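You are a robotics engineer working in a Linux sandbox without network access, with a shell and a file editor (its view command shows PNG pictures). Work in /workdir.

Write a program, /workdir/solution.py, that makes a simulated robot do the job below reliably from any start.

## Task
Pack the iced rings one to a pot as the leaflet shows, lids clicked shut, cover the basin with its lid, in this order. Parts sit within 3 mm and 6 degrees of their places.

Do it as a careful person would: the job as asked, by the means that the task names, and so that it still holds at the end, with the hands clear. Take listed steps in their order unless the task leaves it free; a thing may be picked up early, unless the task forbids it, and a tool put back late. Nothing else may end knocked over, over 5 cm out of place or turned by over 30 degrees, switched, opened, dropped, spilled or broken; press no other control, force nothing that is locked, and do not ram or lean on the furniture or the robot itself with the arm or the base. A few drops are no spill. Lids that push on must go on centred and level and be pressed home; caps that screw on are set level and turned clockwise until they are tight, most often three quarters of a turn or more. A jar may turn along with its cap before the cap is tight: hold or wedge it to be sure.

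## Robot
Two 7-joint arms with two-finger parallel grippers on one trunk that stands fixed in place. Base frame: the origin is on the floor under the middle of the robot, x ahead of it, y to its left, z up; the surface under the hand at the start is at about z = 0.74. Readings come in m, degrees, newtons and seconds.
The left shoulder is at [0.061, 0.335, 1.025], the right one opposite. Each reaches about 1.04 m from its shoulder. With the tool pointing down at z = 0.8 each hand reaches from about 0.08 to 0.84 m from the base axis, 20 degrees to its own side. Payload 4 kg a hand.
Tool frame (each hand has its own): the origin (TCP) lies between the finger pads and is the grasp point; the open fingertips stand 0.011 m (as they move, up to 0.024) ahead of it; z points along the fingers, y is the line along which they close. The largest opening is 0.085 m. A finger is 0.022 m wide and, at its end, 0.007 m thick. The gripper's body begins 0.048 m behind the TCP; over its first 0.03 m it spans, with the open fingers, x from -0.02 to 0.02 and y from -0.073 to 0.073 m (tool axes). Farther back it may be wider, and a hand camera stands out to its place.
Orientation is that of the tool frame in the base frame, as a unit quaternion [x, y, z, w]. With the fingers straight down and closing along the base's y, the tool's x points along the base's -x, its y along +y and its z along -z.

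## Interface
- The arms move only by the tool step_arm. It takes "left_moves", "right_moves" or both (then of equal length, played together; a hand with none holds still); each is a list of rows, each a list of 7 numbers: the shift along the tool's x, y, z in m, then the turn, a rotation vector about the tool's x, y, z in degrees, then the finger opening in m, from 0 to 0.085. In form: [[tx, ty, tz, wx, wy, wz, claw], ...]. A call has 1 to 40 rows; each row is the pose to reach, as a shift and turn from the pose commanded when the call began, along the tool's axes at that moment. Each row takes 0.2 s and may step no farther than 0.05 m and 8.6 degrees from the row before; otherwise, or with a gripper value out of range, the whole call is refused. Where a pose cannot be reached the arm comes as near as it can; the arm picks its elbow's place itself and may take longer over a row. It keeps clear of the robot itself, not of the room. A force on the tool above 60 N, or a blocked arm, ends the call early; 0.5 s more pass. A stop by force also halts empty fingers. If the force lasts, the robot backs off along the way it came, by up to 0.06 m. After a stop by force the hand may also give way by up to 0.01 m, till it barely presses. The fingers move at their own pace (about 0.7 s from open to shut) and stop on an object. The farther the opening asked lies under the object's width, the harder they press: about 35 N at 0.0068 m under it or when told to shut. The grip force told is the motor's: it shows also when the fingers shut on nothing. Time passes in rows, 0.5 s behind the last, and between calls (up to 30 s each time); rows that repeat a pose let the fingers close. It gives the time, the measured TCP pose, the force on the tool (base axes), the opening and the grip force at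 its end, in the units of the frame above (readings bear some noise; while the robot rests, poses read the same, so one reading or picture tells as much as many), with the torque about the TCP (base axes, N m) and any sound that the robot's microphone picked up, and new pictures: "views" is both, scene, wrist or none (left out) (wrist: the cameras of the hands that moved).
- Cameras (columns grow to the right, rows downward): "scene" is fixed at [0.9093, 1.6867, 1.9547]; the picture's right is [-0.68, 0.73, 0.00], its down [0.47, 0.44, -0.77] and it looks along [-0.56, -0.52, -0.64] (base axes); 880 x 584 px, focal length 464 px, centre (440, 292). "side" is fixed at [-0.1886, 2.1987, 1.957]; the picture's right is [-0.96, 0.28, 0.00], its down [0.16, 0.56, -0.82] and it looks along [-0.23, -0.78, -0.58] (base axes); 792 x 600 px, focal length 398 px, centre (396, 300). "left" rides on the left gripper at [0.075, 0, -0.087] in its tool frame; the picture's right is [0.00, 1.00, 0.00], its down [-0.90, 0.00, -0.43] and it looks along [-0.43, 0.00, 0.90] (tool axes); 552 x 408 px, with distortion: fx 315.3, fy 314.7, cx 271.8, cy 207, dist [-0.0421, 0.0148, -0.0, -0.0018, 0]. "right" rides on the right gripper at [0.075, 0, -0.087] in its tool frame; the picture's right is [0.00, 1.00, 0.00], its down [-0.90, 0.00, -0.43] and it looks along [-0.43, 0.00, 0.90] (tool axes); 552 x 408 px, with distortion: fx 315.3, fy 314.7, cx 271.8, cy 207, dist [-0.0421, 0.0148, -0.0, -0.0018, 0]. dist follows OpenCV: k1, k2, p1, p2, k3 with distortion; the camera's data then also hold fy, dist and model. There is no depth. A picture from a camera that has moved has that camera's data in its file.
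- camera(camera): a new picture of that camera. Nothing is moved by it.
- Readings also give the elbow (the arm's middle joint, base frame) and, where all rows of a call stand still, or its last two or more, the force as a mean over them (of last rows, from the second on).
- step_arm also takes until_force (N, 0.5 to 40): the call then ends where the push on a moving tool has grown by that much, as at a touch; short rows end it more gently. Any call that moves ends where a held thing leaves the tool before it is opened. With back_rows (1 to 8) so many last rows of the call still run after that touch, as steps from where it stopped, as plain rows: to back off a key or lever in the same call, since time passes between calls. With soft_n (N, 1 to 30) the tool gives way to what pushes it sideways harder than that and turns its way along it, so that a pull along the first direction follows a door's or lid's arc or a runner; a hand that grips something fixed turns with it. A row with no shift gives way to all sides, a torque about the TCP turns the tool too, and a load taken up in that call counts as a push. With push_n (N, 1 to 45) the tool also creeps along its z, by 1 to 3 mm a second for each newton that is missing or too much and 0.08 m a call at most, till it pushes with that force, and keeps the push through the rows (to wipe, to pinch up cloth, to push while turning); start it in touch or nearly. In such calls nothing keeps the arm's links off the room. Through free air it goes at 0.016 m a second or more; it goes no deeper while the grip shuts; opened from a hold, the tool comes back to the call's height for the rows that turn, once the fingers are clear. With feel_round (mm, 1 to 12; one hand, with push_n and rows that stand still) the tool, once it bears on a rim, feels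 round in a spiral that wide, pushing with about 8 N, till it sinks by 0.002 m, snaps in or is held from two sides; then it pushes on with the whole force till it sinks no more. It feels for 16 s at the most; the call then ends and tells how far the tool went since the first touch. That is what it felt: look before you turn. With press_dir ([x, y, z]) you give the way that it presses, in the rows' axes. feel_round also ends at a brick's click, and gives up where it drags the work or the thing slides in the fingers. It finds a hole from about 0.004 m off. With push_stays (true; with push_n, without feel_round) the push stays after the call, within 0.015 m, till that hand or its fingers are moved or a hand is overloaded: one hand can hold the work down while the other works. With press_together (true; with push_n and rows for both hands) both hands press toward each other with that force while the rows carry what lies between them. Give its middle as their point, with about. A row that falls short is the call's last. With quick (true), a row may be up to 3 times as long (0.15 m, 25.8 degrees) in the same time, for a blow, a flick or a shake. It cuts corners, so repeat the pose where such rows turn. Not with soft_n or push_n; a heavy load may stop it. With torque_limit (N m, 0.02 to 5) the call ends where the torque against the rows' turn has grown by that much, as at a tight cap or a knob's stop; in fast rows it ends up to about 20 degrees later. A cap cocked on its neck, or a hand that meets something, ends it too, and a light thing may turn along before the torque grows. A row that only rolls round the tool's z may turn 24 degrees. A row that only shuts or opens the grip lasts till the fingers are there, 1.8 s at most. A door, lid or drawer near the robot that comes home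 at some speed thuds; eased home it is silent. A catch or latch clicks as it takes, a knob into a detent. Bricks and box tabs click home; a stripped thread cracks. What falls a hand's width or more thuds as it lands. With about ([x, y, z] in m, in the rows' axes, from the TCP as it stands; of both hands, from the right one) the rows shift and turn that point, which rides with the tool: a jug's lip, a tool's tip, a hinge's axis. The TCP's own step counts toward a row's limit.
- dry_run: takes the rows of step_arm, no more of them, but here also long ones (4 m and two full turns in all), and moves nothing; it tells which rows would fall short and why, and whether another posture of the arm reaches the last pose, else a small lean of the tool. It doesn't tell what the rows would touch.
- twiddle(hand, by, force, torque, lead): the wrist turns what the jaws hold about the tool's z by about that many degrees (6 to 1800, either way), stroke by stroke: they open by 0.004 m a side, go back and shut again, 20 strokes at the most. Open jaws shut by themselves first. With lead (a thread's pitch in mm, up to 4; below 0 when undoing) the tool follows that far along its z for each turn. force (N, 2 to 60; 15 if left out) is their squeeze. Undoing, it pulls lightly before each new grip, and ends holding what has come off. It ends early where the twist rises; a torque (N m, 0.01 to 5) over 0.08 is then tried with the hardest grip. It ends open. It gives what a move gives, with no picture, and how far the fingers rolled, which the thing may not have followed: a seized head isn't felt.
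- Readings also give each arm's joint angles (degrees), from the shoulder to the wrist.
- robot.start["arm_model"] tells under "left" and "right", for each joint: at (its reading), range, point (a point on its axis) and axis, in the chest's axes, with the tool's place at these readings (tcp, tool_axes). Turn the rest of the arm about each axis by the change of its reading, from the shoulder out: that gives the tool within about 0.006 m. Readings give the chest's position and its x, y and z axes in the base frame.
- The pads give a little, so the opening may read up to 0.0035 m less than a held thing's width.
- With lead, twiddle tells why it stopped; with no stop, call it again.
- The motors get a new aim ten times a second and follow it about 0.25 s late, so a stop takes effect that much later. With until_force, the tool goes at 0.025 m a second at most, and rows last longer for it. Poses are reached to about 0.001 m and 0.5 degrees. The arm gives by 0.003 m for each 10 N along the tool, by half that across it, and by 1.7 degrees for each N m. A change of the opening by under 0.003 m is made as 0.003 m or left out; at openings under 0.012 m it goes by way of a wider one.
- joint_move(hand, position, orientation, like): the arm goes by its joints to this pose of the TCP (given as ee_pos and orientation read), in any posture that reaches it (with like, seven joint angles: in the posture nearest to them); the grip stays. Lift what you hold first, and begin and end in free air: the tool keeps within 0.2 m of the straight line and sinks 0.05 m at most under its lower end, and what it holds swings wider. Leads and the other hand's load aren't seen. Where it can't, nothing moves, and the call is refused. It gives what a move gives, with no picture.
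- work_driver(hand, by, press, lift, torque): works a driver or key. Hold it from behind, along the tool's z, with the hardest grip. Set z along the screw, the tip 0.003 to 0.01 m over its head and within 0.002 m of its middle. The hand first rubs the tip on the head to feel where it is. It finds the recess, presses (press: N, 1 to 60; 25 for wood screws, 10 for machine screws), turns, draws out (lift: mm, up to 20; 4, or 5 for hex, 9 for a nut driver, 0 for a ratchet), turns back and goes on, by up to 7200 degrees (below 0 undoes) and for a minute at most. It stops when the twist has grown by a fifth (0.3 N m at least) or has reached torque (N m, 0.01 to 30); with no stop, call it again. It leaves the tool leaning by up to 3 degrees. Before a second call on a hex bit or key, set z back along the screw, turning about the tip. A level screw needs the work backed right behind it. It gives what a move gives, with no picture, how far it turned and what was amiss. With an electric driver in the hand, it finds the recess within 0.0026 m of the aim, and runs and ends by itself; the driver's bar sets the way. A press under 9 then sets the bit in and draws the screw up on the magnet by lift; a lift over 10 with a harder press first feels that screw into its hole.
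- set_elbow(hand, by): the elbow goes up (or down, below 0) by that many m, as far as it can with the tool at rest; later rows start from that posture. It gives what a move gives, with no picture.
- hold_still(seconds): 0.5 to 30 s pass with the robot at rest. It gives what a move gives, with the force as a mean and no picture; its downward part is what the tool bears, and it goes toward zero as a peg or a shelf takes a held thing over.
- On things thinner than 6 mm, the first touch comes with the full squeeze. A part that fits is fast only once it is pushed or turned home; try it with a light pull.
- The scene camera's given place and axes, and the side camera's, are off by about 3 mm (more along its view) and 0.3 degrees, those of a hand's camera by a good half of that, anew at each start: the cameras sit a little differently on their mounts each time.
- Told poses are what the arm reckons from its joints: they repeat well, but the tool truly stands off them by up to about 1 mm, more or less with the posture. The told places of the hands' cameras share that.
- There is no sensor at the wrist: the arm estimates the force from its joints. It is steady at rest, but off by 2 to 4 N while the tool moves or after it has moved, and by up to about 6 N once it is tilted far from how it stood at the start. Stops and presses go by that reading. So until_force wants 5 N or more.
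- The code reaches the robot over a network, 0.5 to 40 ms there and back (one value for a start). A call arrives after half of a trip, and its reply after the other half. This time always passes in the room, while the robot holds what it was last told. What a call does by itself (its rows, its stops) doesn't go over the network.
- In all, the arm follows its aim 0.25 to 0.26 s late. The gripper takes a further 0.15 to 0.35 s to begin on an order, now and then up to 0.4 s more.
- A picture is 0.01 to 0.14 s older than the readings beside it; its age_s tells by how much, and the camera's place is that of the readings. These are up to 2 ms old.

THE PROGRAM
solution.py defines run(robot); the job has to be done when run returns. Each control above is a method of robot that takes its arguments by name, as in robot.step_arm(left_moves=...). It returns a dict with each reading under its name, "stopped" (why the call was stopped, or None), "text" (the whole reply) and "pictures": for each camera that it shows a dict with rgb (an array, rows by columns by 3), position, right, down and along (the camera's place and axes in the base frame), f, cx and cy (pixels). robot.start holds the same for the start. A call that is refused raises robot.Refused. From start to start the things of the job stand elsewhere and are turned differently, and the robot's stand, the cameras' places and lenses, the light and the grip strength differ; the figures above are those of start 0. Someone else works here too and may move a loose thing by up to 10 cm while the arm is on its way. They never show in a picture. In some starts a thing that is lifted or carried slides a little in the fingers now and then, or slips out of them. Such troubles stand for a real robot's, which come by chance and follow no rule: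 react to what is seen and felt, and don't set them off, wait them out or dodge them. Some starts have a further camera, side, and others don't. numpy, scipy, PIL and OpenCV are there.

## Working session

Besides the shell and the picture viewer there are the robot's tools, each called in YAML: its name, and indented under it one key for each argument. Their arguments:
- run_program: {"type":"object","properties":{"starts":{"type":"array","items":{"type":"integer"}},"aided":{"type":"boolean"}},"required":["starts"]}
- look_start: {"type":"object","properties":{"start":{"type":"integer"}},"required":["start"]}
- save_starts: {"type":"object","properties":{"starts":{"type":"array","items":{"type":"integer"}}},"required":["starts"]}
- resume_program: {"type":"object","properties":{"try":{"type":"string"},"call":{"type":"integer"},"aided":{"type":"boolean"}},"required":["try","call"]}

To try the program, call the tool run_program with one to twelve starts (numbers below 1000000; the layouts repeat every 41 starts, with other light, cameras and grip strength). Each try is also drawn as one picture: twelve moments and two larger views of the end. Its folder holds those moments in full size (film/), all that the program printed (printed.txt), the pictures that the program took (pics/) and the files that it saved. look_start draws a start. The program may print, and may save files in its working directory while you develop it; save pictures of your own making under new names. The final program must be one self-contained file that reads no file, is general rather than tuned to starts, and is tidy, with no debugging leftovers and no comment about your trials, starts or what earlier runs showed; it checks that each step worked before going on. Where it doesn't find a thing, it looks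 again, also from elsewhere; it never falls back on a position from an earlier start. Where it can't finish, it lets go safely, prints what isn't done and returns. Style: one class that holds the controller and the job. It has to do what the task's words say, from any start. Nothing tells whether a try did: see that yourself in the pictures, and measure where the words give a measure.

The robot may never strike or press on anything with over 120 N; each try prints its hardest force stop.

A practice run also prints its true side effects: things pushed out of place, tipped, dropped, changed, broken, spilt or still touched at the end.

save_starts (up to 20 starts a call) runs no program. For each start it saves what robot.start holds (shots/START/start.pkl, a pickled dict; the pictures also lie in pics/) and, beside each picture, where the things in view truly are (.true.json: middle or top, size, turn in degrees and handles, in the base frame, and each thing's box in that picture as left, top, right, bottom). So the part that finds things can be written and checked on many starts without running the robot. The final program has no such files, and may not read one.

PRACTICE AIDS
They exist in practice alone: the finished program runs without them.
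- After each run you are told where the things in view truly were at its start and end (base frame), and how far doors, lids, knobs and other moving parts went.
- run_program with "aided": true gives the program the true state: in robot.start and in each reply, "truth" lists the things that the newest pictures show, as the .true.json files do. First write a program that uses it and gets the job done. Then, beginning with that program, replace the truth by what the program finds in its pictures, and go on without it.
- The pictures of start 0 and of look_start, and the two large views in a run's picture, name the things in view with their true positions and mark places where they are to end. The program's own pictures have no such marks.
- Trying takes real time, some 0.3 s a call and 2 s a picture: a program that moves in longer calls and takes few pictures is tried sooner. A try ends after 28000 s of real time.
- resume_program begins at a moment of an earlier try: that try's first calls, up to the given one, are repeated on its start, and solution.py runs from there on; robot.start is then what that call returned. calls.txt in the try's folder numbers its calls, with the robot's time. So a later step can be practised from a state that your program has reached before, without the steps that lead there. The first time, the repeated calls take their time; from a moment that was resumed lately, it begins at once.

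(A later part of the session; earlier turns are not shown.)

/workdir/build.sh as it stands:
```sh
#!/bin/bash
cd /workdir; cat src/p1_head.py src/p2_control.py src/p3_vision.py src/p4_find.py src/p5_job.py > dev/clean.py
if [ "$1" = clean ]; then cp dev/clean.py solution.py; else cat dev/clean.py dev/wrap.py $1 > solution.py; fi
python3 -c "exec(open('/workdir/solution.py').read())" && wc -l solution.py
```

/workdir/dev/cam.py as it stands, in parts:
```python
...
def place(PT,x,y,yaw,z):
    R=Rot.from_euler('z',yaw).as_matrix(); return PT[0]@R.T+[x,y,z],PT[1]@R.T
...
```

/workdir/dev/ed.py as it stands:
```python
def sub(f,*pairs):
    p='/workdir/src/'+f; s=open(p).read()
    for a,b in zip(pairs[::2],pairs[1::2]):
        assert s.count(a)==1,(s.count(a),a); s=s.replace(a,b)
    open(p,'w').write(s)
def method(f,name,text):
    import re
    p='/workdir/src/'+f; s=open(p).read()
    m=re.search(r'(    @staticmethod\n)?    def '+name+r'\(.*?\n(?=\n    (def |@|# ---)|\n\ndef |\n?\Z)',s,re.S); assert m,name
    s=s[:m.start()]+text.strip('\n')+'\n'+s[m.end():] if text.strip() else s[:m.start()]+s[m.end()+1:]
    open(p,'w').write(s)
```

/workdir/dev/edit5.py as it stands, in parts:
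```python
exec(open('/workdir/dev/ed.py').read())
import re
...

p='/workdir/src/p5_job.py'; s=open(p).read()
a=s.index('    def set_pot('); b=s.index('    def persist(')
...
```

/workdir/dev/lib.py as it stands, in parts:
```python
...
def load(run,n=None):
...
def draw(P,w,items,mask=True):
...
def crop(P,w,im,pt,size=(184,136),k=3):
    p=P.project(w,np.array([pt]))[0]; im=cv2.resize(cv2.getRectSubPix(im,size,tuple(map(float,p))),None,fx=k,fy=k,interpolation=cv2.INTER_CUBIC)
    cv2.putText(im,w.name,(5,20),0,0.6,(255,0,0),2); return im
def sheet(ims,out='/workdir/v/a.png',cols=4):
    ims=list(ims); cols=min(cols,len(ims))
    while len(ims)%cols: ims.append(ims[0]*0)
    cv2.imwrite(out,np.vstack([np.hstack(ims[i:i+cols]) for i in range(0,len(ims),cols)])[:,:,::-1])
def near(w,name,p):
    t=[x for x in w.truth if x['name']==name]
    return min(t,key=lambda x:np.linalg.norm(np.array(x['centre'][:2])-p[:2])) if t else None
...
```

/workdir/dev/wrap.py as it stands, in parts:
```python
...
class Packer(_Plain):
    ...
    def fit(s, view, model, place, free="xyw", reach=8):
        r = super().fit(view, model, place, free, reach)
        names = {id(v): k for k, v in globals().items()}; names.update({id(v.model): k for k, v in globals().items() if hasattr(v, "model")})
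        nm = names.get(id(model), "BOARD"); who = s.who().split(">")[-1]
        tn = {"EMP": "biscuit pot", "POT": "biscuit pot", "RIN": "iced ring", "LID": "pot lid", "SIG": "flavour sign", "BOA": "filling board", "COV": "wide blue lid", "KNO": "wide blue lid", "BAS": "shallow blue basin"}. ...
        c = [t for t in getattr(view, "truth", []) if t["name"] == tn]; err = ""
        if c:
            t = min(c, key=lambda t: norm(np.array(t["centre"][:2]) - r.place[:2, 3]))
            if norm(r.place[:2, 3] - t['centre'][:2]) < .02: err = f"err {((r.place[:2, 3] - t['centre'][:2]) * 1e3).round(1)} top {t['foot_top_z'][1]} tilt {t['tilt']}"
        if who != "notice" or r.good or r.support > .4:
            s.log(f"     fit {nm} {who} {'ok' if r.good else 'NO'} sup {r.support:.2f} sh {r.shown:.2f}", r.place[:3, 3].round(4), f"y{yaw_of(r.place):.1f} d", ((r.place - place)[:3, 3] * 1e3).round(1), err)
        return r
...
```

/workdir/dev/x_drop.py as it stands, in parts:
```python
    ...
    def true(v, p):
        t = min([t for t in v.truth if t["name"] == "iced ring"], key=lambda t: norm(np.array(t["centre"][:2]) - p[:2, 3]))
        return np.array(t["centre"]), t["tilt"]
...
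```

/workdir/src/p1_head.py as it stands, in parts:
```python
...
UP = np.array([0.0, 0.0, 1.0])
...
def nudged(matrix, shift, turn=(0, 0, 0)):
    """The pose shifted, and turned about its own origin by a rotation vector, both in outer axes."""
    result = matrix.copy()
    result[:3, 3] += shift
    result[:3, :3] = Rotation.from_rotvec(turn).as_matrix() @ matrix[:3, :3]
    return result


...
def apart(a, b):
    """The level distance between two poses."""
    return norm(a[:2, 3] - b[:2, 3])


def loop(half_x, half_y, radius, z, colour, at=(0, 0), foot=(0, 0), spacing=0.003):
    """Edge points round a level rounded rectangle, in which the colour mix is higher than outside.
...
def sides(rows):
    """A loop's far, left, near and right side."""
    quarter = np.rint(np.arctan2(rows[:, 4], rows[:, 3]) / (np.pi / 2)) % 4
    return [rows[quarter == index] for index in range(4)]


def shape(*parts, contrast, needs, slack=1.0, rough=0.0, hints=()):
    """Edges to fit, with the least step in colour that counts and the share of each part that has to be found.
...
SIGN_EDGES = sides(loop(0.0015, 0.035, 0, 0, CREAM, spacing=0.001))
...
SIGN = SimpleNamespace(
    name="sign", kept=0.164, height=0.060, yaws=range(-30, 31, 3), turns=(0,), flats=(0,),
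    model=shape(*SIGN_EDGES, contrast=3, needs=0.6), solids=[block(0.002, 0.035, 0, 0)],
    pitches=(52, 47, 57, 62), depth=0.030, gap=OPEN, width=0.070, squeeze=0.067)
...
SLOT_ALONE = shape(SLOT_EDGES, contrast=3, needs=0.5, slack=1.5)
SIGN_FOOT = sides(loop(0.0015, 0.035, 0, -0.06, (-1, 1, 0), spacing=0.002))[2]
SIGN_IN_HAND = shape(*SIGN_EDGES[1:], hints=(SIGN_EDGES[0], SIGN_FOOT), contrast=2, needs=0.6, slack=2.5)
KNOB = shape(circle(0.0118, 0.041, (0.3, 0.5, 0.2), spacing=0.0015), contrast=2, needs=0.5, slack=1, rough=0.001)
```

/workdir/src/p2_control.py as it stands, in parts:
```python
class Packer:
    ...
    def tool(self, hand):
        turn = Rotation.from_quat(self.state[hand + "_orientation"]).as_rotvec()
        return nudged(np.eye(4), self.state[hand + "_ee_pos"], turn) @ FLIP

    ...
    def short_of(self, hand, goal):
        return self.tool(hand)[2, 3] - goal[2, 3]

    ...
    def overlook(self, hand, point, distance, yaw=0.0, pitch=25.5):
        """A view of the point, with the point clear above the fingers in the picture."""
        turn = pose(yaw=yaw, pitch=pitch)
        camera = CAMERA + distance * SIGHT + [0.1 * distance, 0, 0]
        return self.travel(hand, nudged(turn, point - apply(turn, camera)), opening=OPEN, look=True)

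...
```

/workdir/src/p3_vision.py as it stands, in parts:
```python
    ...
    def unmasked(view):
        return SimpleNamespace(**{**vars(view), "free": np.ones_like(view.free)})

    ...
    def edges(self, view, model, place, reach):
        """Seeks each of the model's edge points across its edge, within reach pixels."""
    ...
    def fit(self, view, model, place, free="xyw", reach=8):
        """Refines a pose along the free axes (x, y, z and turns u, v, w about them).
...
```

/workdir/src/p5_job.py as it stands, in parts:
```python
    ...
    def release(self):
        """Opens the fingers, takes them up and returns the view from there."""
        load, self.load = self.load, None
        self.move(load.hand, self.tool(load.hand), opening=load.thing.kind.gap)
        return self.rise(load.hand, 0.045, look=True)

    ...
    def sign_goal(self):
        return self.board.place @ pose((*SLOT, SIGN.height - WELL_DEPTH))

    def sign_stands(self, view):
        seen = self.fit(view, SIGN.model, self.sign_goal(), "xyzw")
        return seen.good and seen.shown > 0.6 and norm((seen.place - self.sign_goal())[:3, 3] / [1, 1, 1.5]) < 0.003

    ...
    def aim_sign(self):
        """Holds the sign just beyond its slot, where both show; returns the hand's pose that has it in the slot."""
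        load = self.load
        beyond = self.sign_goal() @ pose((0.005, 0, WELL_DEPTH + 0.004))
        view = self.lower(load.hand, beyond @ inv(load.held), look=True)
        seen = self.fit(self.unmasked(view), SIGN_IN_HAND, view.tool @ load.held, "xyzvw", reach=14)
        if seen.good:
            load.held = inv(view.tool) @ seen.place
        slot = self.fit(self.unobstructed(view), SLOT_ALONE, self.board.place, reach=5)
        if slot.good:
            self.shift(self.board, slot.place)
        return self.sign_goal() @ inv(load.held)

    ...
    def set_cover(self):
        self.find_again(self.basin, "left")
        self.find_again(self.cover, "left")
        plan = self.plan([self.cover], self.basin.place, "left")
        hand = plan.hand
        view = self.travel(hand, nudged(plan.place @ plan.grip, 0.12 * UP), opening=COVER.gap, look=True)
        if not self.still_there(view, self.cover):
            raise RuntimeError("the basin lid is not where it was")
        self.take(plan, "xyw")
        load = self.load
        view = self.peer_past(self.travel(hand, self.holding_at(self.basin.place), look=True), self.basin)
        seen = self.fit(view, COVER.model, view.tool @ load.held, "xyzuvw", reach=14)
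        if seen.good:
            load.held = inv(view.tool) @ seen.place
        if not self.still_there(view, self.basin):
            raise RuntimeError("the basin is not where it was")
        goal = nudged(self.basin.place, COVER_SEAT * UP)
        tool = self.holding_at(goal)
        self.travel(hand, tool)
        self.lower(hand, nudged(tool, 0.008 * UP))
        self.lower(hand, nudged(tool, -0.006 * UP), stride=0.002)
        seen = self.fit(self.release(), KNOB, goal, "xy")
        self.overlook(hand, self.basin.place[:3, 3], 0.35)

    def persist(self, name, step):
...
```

View /workdir/v/a.png

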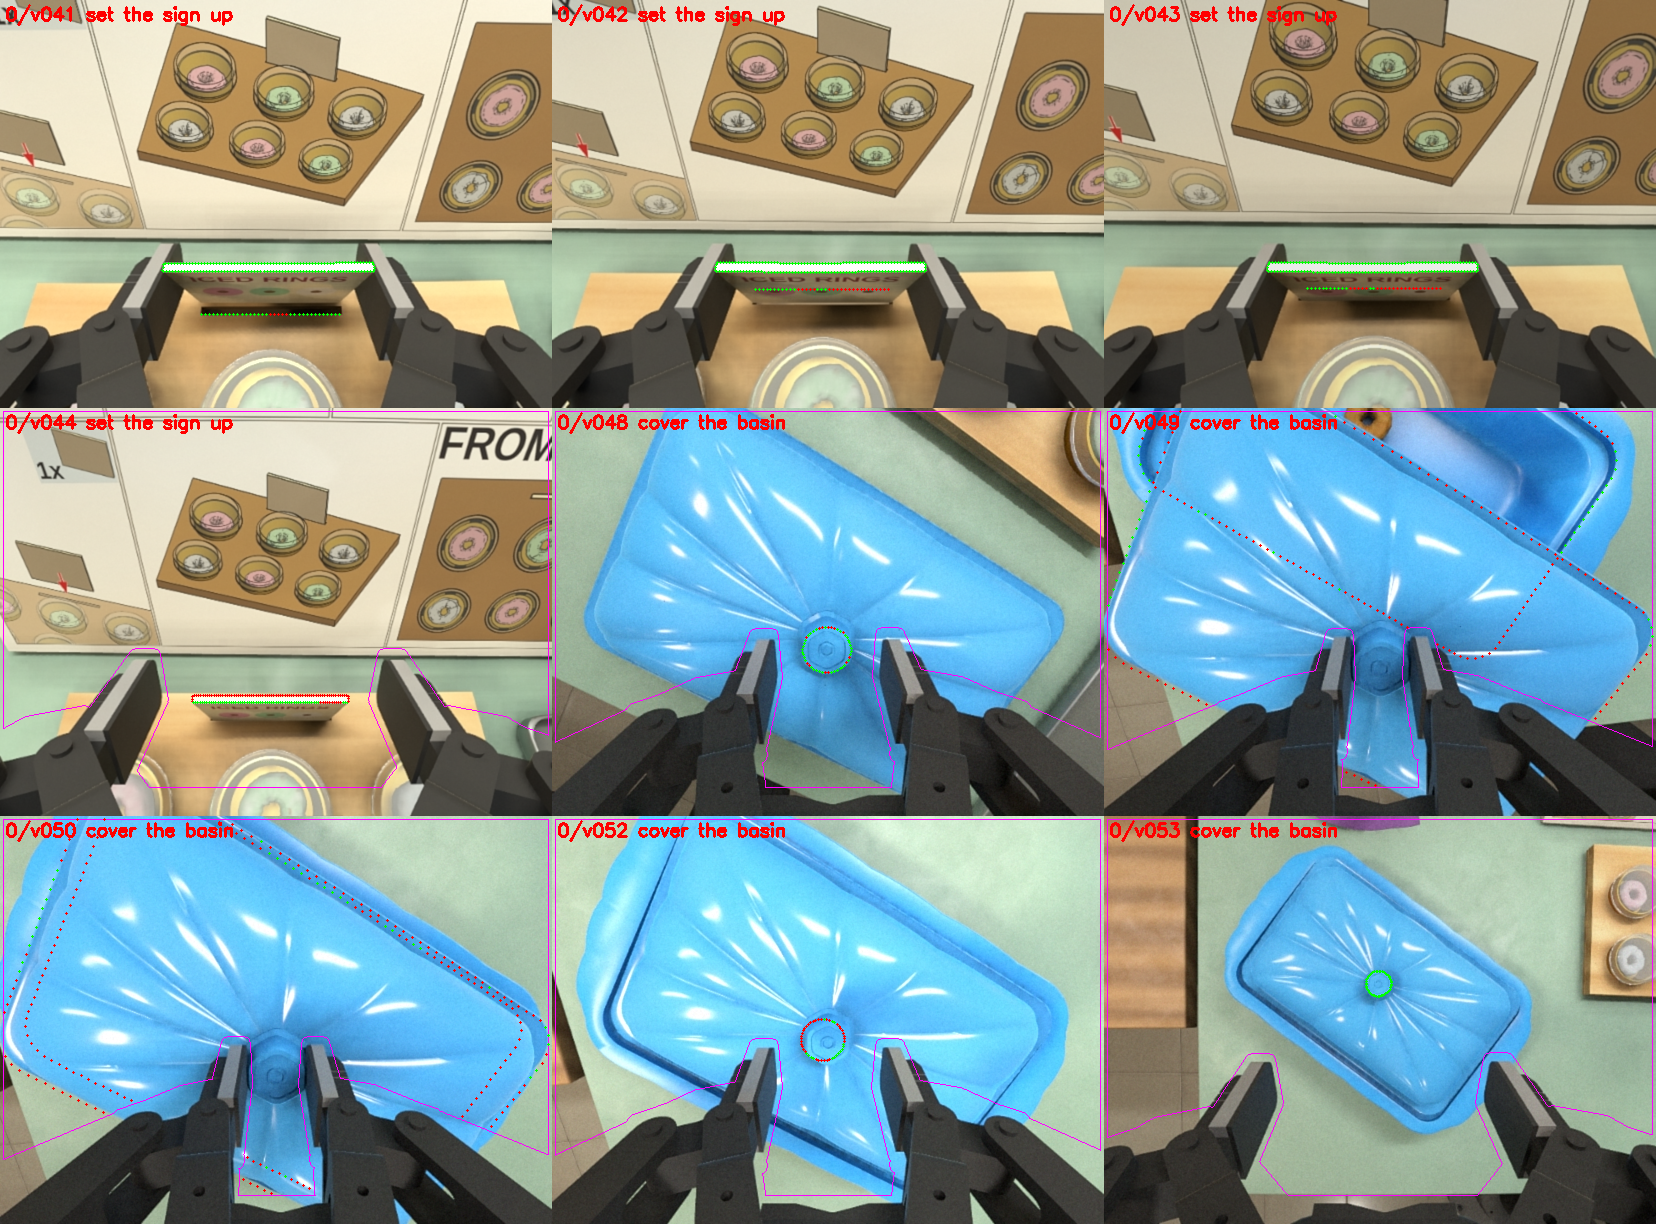

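```bash
cd /workdir; ls runs/016_start0 | grep -v '^v[0-9]' | head -30; python3 - <<'E'
import json,glob
for f in sorted(glob.glob('shots/*/pics/*.true.json'))[:400]:
    d=json.load(open(f)); t=d['things'] if isinstance(d,dict) else d
    c=[x for x in t if 'blue' in x['name']]
    if len(c)==2:
        print(f)
        for x in c: print(x)
        break
E
```

```text
calls.txt
film
film.png
log.txt
pics
printed.txt
s_clear_the_hands.pkl
s_cover_the_basin.pkl
s_set_the_sign_up.pkl
s_shut_pot_1.pkl
s_shut_pot_2.pkl
s_shut_pot_3.pkl
s_shut_pot_4.pkl
s_shut_pot_5.pkl
s_shut_pot_6.pkl
solution.py
```

```bash
cd /workdir; python3 - <<'E'
import json,glob
seen={}
for f in sorted(glob.glob('shots/*/pics/*.true.json')):
    d=json.load(open(f)); t=d['things'] if isinstance(d,dict) else d
    for x in t:
        if 'blue' in x['name']: seen.setdefault(x['name'],{})[f.split('/')[1]]=x
for k,v in seen.items():
    print(k,sorted(v,key=int)); print(list(v.values())[0])
E
cat runs/016_start0/printed.txt | tail -30 | cut -c1-400
```

```text
set the sign up: it found no way there; nothing moved
The job is done.
```

```bash
cd /workdir; cat > dev/edit6.py <<'E'
exec(open('/workdir/dev/ed.py').read())
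sub('p1_head.py','''SIGN_FOOT = sides(loop(0.0015, 0.035, 0, -0.06, (-1, 1, 0), spacing=0.002))[2]
SIGN_IN_HAND = shape(*SIGN_EDGES[1:], hints=(SIGN_EDGES[0], SIGN_FOOT), contrast=2, needs=0.6, slack=2.5)
''','''SIGN_IN_HAND = shape(*SIGN_EDGES[1:], hints=SIGN_EDGES[:1], contrast=2, needs=0.6, slack=2.5)
''')
sub('p5_job.py','"xyzvw", reach=14)\n        if seen.good:\n            load.held = inv(view.tool) @ seen.place\n        slot','"xyzw", reach=14)\n        if seen.good:\n            load.held = inv(view.tool) @ seen.place\n        slot',
'''        seen = self.fit(view, SIGN.model, self.sign_goal(), "xyzw")
        return seen.good and seen.shown > 0.6 and norm((seen.place - self.sign_goal())[:3, 3] / [1, 1, 1.5]) < 0.003''',
'''        seen = self.fit(view, SIGN_IN_HAND, self.sign_goal())
        return seen.good and seen.shown > 0.6 and apart(seen.place, self.sign_goal()) < 0.0035''',
'''        seen = self.fit(self.release(), KNOB, goal, "xy")
        self.overlook(hand, self.basin.place[:3, 3], 0.35)
''','''        if abs(self.short_of(hand, tool)) > 0.003:
            raise RuntimeError("the basin lid does not sink into its seat")
        self.release()
        seen = self.fit(self.overlook(hand, goal[:3, 3], 0.3), KNOB, goal, "xy")
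''')
E
python3 dev/edit6.py; ./build.sh; python3 - <<'E'
exec(open('/workdir/dev/lib.py').read())
P,w=load('016_start0',44); s=P.fit(w,SIGN_IN_HAND,P.sign_goal()); print(s.support,s.shown,(s.place-P.sign_goal())[:3,3]*1e3)
s=P.fit(w,SIGN_IN_HAND,nudged(P.sign_goal(),-.008*UP)); print(s.support,s.shown,(s.place-P.sign_goal())[:3,3]*1e3)
E
```

```text
1128 solution.py
0.0 1.0 [-0.1662  0.3035  0.    ]
0.0 1.0 [ 1.0588 -1.6652 -8.    ]
```

```bash
cd /workdir; python3 - <<'E'
exec(open('/workdir/dev/lib.py').read())
P,w=load('016_start0',44); s=P.fit(w,SIGN_IN_HAND,P.sign_goal())
e=P.edges(w,SIGN_IN_HAND,s.place,5)
for p in SIGN_IN_HAND.parts: print(p.sum(),e.found[p].mean(),e.offset[p].round(1)[:8])
im=draw(P,w,[(SIGN_IN_HAND,s.place)])
sheet([crop(P,w,w.rgb,s.place[:3,3],(200,100),4),crop(P,w,im,s.place[:3,3],(200,100),4)])
print(near(w,'flavour sign',s.place[:3,3]),s.place)
E
```

```text
3 0.0 [ 4.  -0.5  0.3]
70 1.0 [0.2 0.8 0.9 0.9 0.9 0.9 0.9 0.8]
3 0.3333333333333333 [5.2 0.3 0. ]
{'name': 'flavour sign', 'centre': [0.756, 0.085, 0.777], 'size': [0.07, 0.003, 0.06], 'yaw': -92.0, 'tilt': 0, 'foot_top_z': [0.747, 0.807]} [[ 0.999   0.0451  0.      0.7562]
 [-0.0451  0.999   0.      0.085 ]
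 [ 0.      0.      1.      0.807 ]
 [ 0.      0.      0.      1.    ]]
```

View /workdir/v/a.png

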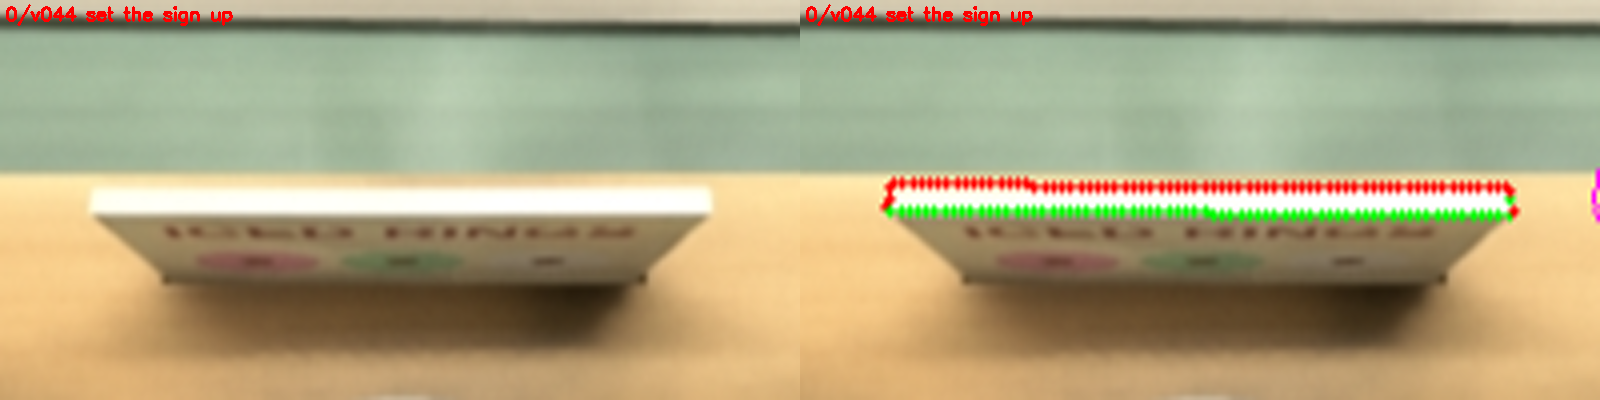

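```bash
cd /workdir; python3 - <<'E'
exec(open('/workdir/dev/ed.py').read())
sub('p1_head.py','''SIGN_IN_HAND = shape(*SIGN_EDGES[1:], hints=SIGN_EDGES[:1], contrast=2, needs=0.6, slack=2.5)
''','''SIGN_TOP = shape(*sides(loop(0.0015, 0.035, 0, 0, (0, 0.3, 0.7), spacing=0.0007)), contrast=2, needs=0.5, slack=2.5)
''')
p='/workdir/src/p5_job.py'; s=open(p).read().replace('SIGN_IN_HAND','SIGN_TOP'); open(p,'w').write(s)
exec(open('/workdir/dev/lib.py').read())
for n in (41,42,43):
    P,w=load('016_start0',n); T=w.tool@P.load.held; s=P.fit(P.unmasked(w),SIGN_TOP,T,'xyzw',reach=14); print(s.support,(s.place-T)[:3,3]*1e3)
P,w=load('016_start0',44); s=P.fit(w,SIGN_TOP,P.sign_goal()); print(s.support,s.shown,(s.place-P.sign_goal())[:3,3]*1e3)
s=P.fit(w,SIGN_TOP,nudged(P.sign_goal(),-.008*UP)); print(s.support,s.shown,(s.place-P.sign_goal())[:3,3]*1e3)
E
./build.sh
```

```text
1.0 [-0.2195  0.011  -0.2198]
1.0 [-0.1546  0.2243 -0.3712]
1.0 [-0.143   0.0931 -0.2952]
0.99 1.0 [-0.3573  0.2066  0.    ]
0.0 1.0 [ 1.3239  2.075  -8.    ]
1128 solution.py
```

run_program:
  starts: [23,1,2]
  aided: true

```text
start 23: the program ran to its end; ended at 1076 s after 394 calls; force stops 0; side effects: none; picture: runs/018_start23/film.png
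truly, at the start (base frame, m): filling board middle [0.777, 0.121, 0.748], turned -89.0 degrees; biscuit pot middle [0.509, -0.105, 0.756], turned -87.0 degrees; iced ring middle [0.606, 0.506, 0.75], turned 105.0 degrees; biscuit pot middle [0.513, -0.191, 0.756], turned -87.0 degrees; iced ring middle [0.722, 0.475, 0.75], turned 155.0 degrees; biscuit pot middle [0.518, -0.277, 0.756], turned -87.0 degrees; iced ring middle [0.657, 0.52, 0.75], turned -155.0 degrees; biscuit pot middle [0.588, -0.101, 0.756], turned -87.0 degrees; iced ring middle [0.571, 0.435, 0.75], turned -105.0 degrees; biscuit pot middle [0.592, -0.187, 0.756], turned -87.0 degrees; iced ring middle [0.707, 0.533, 0.75], turned -55.0 degrees; biscuit pot middle [0.597, -0.273, 0.756], turned -87.0 degrees; iced ring middle [0.621, 0.448, 0.75], turned -5.0 degrees; flavour sign middle [0.813, -0.175, 0.774], turned -87.0 degrees; pot lid middle [0.667, -0.097, 0.752], turned -87.0 degrees; pot lid middle [0.671, -0.183, 0.752], turned -87.0 degrees
truly, at the end (base frame, m): filling board middle [0.777, 0.121, 0.748], turned -89.0 degrees; biscuit pot middle [0.807, 0.121, 0.759], turned -86.0 degrees; iced ring middle [0.805, 0.201, 0.758], turned 39.0 degrees; biscuit pot middle [0.809, 0.041, 0.759], turned -75.0 degrees; iced ring middle [0.727, 0.042, 0.758], turned 146.0 degrees; biscuit pot middle [0.726, 0.199, 0.759], turned -56.0 degrees; iced ring middle [0.807, 0.041, 0.758], turned 124.0 degrees; biscuit pot middle [0.727, 0.121, 0.759], turned -75.0 degrees; iced ring middle [0.725, 0.2, 0.758], turned -106.0 degrees; biscuit pot middle [0.728, 0.041, 0.759], turned -75.0 degrees; iced ring middle [0.727, 0.122, 0.758], turned -116.0 degrees; biscuit pot middle [0.806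, 0.201, 0.759], turned -63.0 degrees; iced ring middle [0.806, 0.122, 0.758], turned 4.0 degrees; flavour sign middle [0.785, -0.177, 0.754], turned -87.0 degrees; pot lid middle [0.809, 0.041, 0.774], turned -85.0 degrees; pot lid middle [0.808, 0.122, 0.775], turned -68.0 degrees
shut pot 1: the right hand was stopped
shut pot 1: the right hand was stopped
shut pot 2: the right hand was stopped
shut pot 2: the right hand was stopped
shut pot 2: the right hand was stopped
shut pot 6: something is in the way at the lid
set the sign up: the sign does not go into its slot
set the sign up: the sign is not to be seen
set the sign up: the sign is not to be seen
set the sign up: the sign is not to be seen
set the sign up: the sign is not to be seen
Not done: set the sign up, cover the basin.

start 1: the program ran to its end; ended at 1127 s after 363 calls; force stops 0; side effects: none; picture: runs/018_start1/film.png
truly, at the start (base frame, m): filling board middle [0.723, 0.061, 0.748], turned -91.0 degrees; biscuit pot middle [0.474, -0.174, 0.756], turned 33.0 degrees; iced ring middle [0.61, 0.423, 0.75], turned -20.0 degrees; biscuit pot middle [0.478, -0.269, 0.756], turned -88.0 degrees; iced ring middle [0.518, 0.346, 0.75], turned 30.0 degrees; biscuit pot middle [0.456, -0.354, 0.756], turned -166.0 degrees; iced ring middle [0.592, 0.374, 0.75], turned 80.0 degrees; biscuit pot middle [0.554, -0.18, 0.756], turned -88.0 degrees; iced ring middle [0.572, 0.492, 0.75], turned 130.0 degrees; biscuit pot middle [0.557, -0.266, 0.756], turned -88.0 degrees; iced ring middle [0.574, 0.325, 0.75], turned 180.0 degrees; biscuit pot middle [0.56, -0.352, 0.756], turned -88.0 degrees; iced ring middle [0.554, 0.443, 0.75], turned -130.0 degrees; flavour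 sign middle [0.778, -0.259, 0.774], turned -88.0 degrees; pot lid middle [0.633, -0.177, 0.752], turned -88.0 degrees; pot lid middle [0.636, -0.263, 0.752], turned -88.0 degrees
truly, at the end (base frame, m): filling board middle [0.724, 0.061, 0.748], turned -91.0 degrees; biscuit pot middle [0.675, 0.142, 0.759], turned 32.0 degrees; iced ring middle [0.754, 0.141, 0.758], turned -57.0 degrees; biscuit pot middle [0.674, 0.062, 0.759], turned -59.0 degrees; iced ring middle [0.67, -0.019, 0.758], turned -78.0 degrees; biscuit pot middle [0.672, -0.018, 0.759], turned -137.0 degrees; iced ring middle [0.751, -0.019, 0.758], turned 28.0 degrees; biscuit pot middle [0.752, -0.02, 0.759], turned -79.0 degrees; iced ring middle [0.674, 0.141, 0.758], turned 8.0 degrees; biscuit pot middle [0.754, 0.06, 0.759], turned -71.0 degrees; iced ring middle [0.673, 0.063, 0.758], turned -126.0 degrees; biscuit pot middle [0.756, 0.141, 0.759], turned -49.0 degrees; iced ring middle [0.753, 0.06, 0.758], turned -128.0 degrees; flavour sign middle [0.802, 0.059, 0.777], turned -92.0 degrees; pot lid middle [0.754, 0.061, 0.775], turned -80.0 degrees; pot lid middle [0.752, -0.02, 0.775], turned -70.0 degrees
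shut pot 2: the lid is not where it was
shut pot 2: the lid is not where it was
cover the basin: the basin lid does not sink into its seat
cover the basin: the basin lid does not sink into its seat
cover the basin: the basin lid does not sink into its seat
cover the basin: the basin lid does not sink into its seat
cover the basin: the basin lid does not sink into its seat
Not done: cover the basin.

start 2: the program ran to its end; ended at 1129 s after 366 calls; force stops 0; side effects: none; picture: runs/018_start2/film.png
truly, at the start (base frame, m): filling board middle [0.671, -0.013, 0.748], turned -87.0 degrees; biscuit pot middle [0.442, -0.249, 0.756], turned -95.0 degrees; iced ring middle [0.507, 0.377, 0.75], turned 0.0 degrees; biscuit pot middle [0.435, -0.334, 0.756], turned -95.0 degrees; iced ring middle [0.447, 0.273, 0.75], turned 50.0 degrees; biscuit pot middle [0.425, -0.439, 0.756], turned -57.0 degrees; iced ring middle [0.507, 0.325, 0.75], turned 100.0 degrees; biscuit pot middle [0.521, -0.255, 0.756], turned -95.0 degrees; iced ring middle [0.448, 0.429, 0.75], turned 150.0 degrees; biscuit pot middle [0.514, -0.341, 0.756], turned -95.0 degrees; iced ring middle [0.507, 0.273, 0.75], turned -160.0 degrees; biscuit pot middle [0.507, -0.427, 0.756], turned -95.0 degrees; iced ring middle [0.447, 0.377, 0.75], turned -110.0 degrees; flavour sign middle [0.734, -0.359, 0.774], turned -95.0 degrees; pot lid middle [0.6, -0.262, 0.752], turned -95.0 degrees; pot lid middle [0.593, -0.347, 0.752], turned -95.0 degrees
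truly, at the end (base frame, m): filling board middle [0.671, -0.013, 0.748], turned -87.0 degrees; biscuit pot middle [0.617, 0.064, 0.759], turned -60.0 degrees; iced ring middle [0.695, 0.07, 0.758], turned 16.0 degrees; biscuit pot middle [0.621, -0.016, 0.759], turned -62.0 degrees; iced ring middle [0.626, -0.095, 0.758], turned 50.0 degrees; biscuit pot middle [0.627, -0.095, 0.759], turned -13.0 degrees; iced ring middle [0.706, -0.092, 0.758], turned 38.0 degrees; biscuit pot middle [0.696, 0.07, 0.759], turned -72.0 degrees; iced ring middle [0.616, 0.063, 0.758], turned 96.0 degrees; biscuit pot middle [0.706, -0.091, 0.759], turned -52.0 degrees; iced ring middle [0.621, -0.015, 0.758], turned -128.0 degrees; biscuit pot middle [0.701, -0.011, 0.759], turned -51.0 degrees; iced ring middle [0.7, -0.012, 0.758], turned -133.0 degrees; flavour sign middle [0.749, -0.008, 0.777], turned -87.0 degrees; pot lid middle [0.627, -0.095, 0.775], turned -91.0 degrees; pot lid middle [0.696, 0.07, 0.775], turned -62.0 degrees
shut pot 2: the lid is not where it was
shut pot 2: the lid is not where it was
cover the basin: the basin lid does not sink into its seat
cover the basin: the basin is not where it was
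cover the basin: the basin lid does not sink into its seat
cover the basin: the basin lid does not sink into its seat
cover the basin: the basin lid is not where it was
Not done: cover the basin.
```

```bash
cd /workdir; grep -n -B3 '!!!!' runs/018_start23/log.txt | sed -E "s/ q \[([^]]*)\] ey [-0-9.]*/ q[\1]/; s/ +/ /g" | cut -c1-420 | head -50
```

```text
466- 533.1 r set_lid>press n6 p [0.7986 0.1979 0.828 ] y31 pi42 e [ 0.1 -0.2 0.3] 0.0 F [-0.2, 0.5, 1.0] w 0.0 31.9 q[ 33 73 -15 35 29 32 -20] 
467- 535.5 r set_lid>press>lower n9 p [0.7987 0.1979 0.8096] y31 pi42 e [ 0.2 -0.2 -0.1] 0.0 F [-1.3, 0.8, 1.4] w 0.0 32.3 q[ 33 75 -15 35 29 30 -21] 
468- 539.3 r set_lid>press n14 p [0.7988 0.1974 0.8077] y31 pi45 e [ 0.2 -0.6 -2. ] 2.6 F [-1.5, 0.9, 3.0] w 0.0 29.7 q[ 33 73 -12 40 30 24 -24] ['stops so far: 1', 'stopped in row 14 (right hand): the arm was blocked; the commanded pose is now the measured one']
469:!!!! RuntimeError('the right hand was stopped')
--
477- 548.1 r set_lid>press n10 p [0.7834 0.186 0.8281] y36 pi33 e [-0. 0.1 -0.5] 0.5 F [-0.4, 1.3, 1.1] w 0.0 32.4 q[ 32 78 -22 20 24 52 -5] ['stops so far: 1']
478- 551.6 r set_lid>press>lower n15 p [0.7842 0.1864 0.8107] y36 pi33 e [-0.3 -0.3 0.1] 0.2 F [-0.6, 0.5, 1.4] w 0.0 32.2 q[ 32 78 -21 21 24 49 -5] ['stops so far: 1']
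479- 555.5 r set_lid>press n14 p [0.7841 0.1862 0.8087] y36 pi35 e [-0.3 -0.4 -2. ] 2.2 F [-1.7, 0.2, 2.2] w 0.0 30.3 q[ 31 76 -20 29 25 42 -8] ['stops so far: 2', 'stopped in row 14 (right hand): the arm was blocked; the commanded pose is now the measured one']
480:!!!! RuntimeError('the right hand was stopped')
--
524- 605.1 r set_lid>press n6 p [0.8021 0.1183 0.828 ] y31 pi36 e [-0.2 -0.3 -0.4] 0.3 F [0.7, 0.5, 0.2] w 0.0 31.9 q[ 26 69 -18 42 25 35 -12] ['stops so far: 2']
525- 607.4 r set_lid>press>lower n9 p [0.8021 0.1183 0.8105] y31 pi36 e [-0.2 -0.3 0.1] 0.2 F [0.2, 1.0, 0.6] w 0.0 32.1 q[ 26 70 -17 43 25 33 -13] ['stops so far: 2']
526- 611.2 r set_lid>press n14 p [0.8034 0.1187 0.8086] y31 pi39 e [ 1.2 0.2 -1.8] 2.5 F [-1.0, 0.8, 1.7] w 0.0 30.2 q[ 26 69 -15 47 25 28 -15] ['stops so far: 3', 'stopped in row 14 (right hand): the arm was blocked; the commanded pose is now the measured one']
527:!!!! RuntimeError('the right hand was stopped')
--
535- 619.0 r set_lid>press n10 p [0.8018 0.1196 0.8291] y31 pi33 e [-0.7 0.2 0.5] 0.1 F [-0.6, 2.6, 0.9] w 0.0 32.3 q[ 27 71 -18 35 22 43 -8] ['stops so far: 3']
536- 621.3 r set_lid>press>lower n9 p [0.8022 0.1197 0.8105] y32 pi33 e [-0.3 0.3 -0.1] 0.2 F [-0.3, 0.6, 1.1] w 0.0 31.7 q[ 27 72 -18 35 23 41 -8] ['stops so far: 3']
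537- 625.1 r set_lid>press n14 p [0.8027 0.1194 0.8089] y31 pi35 e [ 0.3 -0.1 -1.7] 2.4 F [-1.4, 0.9, 2.0] w 0.0 29.8 q[ 26 71 -17 40 23 35 -10] ['stops so far: 4', 'stopped in row 14 (right hand): the arm was blocked; the commanded pose is now the measured one']
538:!!!! RuntimeError('the right hand was stopped')
--
546- 633.1 r set_lid>press n10 p [0.8035 0.1188 0.8287] y31 pi33 e [-0.4 -0.3 0.1] 0.1 F [-0.4, 0.3, 0.1] w 0.0 31.4 q[ 27 71 -17 34 21 44 -7] ['stops so far: 4']
547- 635.5 r set_lid>press>lower n9 p [0.8037 0.1193 0.8113] y31 pi33 e [-0.2 0.2 0.7] 0.1 F [-0.4, 1.5, 0.4] w 0.0 32.0 q[ 27 73 -17 34 21 42 -8] ['stops so far: 4']
548- 639.3 r set_lid>press n14 p [0.804 0.1192 0.8087] y31 pi35 e [ 0.2 0. -2.2] 2.5 F [-0.3, 1.0, 3.2] w 0.0 29.5 q[ 26 71 -16 40 21 36 -9] ['stops so far: 5', 'stopped in row 14 (right hand): the arm was blocked; the commanded pose is now the measured one']
549:!!!! RuntimeError('the right hand was stopped')
--
672- view 117
673- fit LID take ok sup 0.98 sh 1.00 [ 0.7903 -0.0868 0.76 ] y-0.0 d [0.4 0. 0. ] 
674- 795.3 r set_lid>bring>carry>fetch>take>lower n11 p [ 0.7893 -0.0881 0.7812] y40 pi30 e [ 0.8 0.2 11.2] 0.5 F [-1.9, 0.7, 1.9] w 0.0707 0.2 q[ 0 65 -30 63 24 30 14] ['stops so far: 5', "stopped in row 8 (right hand): the force on the tool changed by as much as was asked; the commanded pose now lies on the row's line, as far along as the tool got"]
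675:!!!! RuntimeError('something is in the way at the lid')
--
854- 993.3 r set_sign n4 p [0.8532 0.1215 0.7969] y1 pi53 e [ 0.3 -0.3 -0.3] 0.4 F [-0.4, 1.2, -0.8] w 0.07 9.8 q[ 48 81 38 33 3 30 -56] ['stops so far: 5']
855- 996.2 r set_sign>lower n17 p [0.853 0.1217 0.7893] y1 pi52 e [ 0.1 -0.1 8.1] 0.2 F [-1.6, 0.8, 0.9] w 0.07 9.3 q[ 48 82 38 32 3 31 -56] ['stops so far: 5', "stopped in row 12 (right hand): the force on the tool changed by as much as was asked; the commanded pose now lies on the row's line, as far along as the tool got"]
856- 997.6 r set_sign>rise n4 p [0.8526 0.122 0.7971] y1 pi52 e [-0.4 0.3 -0.2] 0.1 F [-0.9, 1.0, 0.7] w 0.07 9.6 q[ 48 81 38 33 3 31 -55] ['stops so far: 5']
857:!!!! RuntimeError('the sign does not go into its slot')
--
873- fit SIGN spot NO sup 0.43 sh 0.79 [ 0.7343 -0.1606 0.8964] y2.3 d [-16.7 13. 92.4] 
874- fit SIGN spot NO sup 0.00 sh 1.00 [ 0.8009 -0.1182 0.8076] y2.9 d [3.4 1.5 3.6] 
875- fit SIGN spot NO sup 0.00 sh 0.96 [ 0.7339 -0.2029 0.9372] y2.9 d [-29.1 -0.7 133.2] 
876:!!!! RuntimeError('the sign is not to be seen')
--
888- fit SIGN spot NO sup 0.41 sh 0.82 [ 0.729 -0.2014 0.9133] y2.6 d [-20.9 -15.8 109.3] 
889- fit SIGN spot NO sup 0.00 sh 1.00 [ 0.8009 -0.1075 0.8066] y3.1 d [4.4 1.5 2.6] 
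890- fit SIGN spot NO sup 0.00 sh 0.82 [ 0.7264 -0.1543 0.9154] y2.8 d [-22. 1.2 111.4] 
891:!!!! RuntimeError('the sign is not to be seen')
--
903- fit SIGN spot NO sup 0.34 sh 0.92 [ 0.7213 -0.2017 0.928 ] y2.5 d [-27. -16.3 124. ] 
904- fit SIGN spot NO sup 0.00 sh 0.01 [ 0.7407 -0.0729 0.9831] y1.6 d [-120. -3. 179.1] 
905- fit SIGN spot NO sup 0.20 sh 0.92 [ 0.7188 -0.1489 0.9293] y2.2 d [-27.9 6.6 125.3] 
906:!!!! RuntimeError('the sign is not to be seen')
--
```

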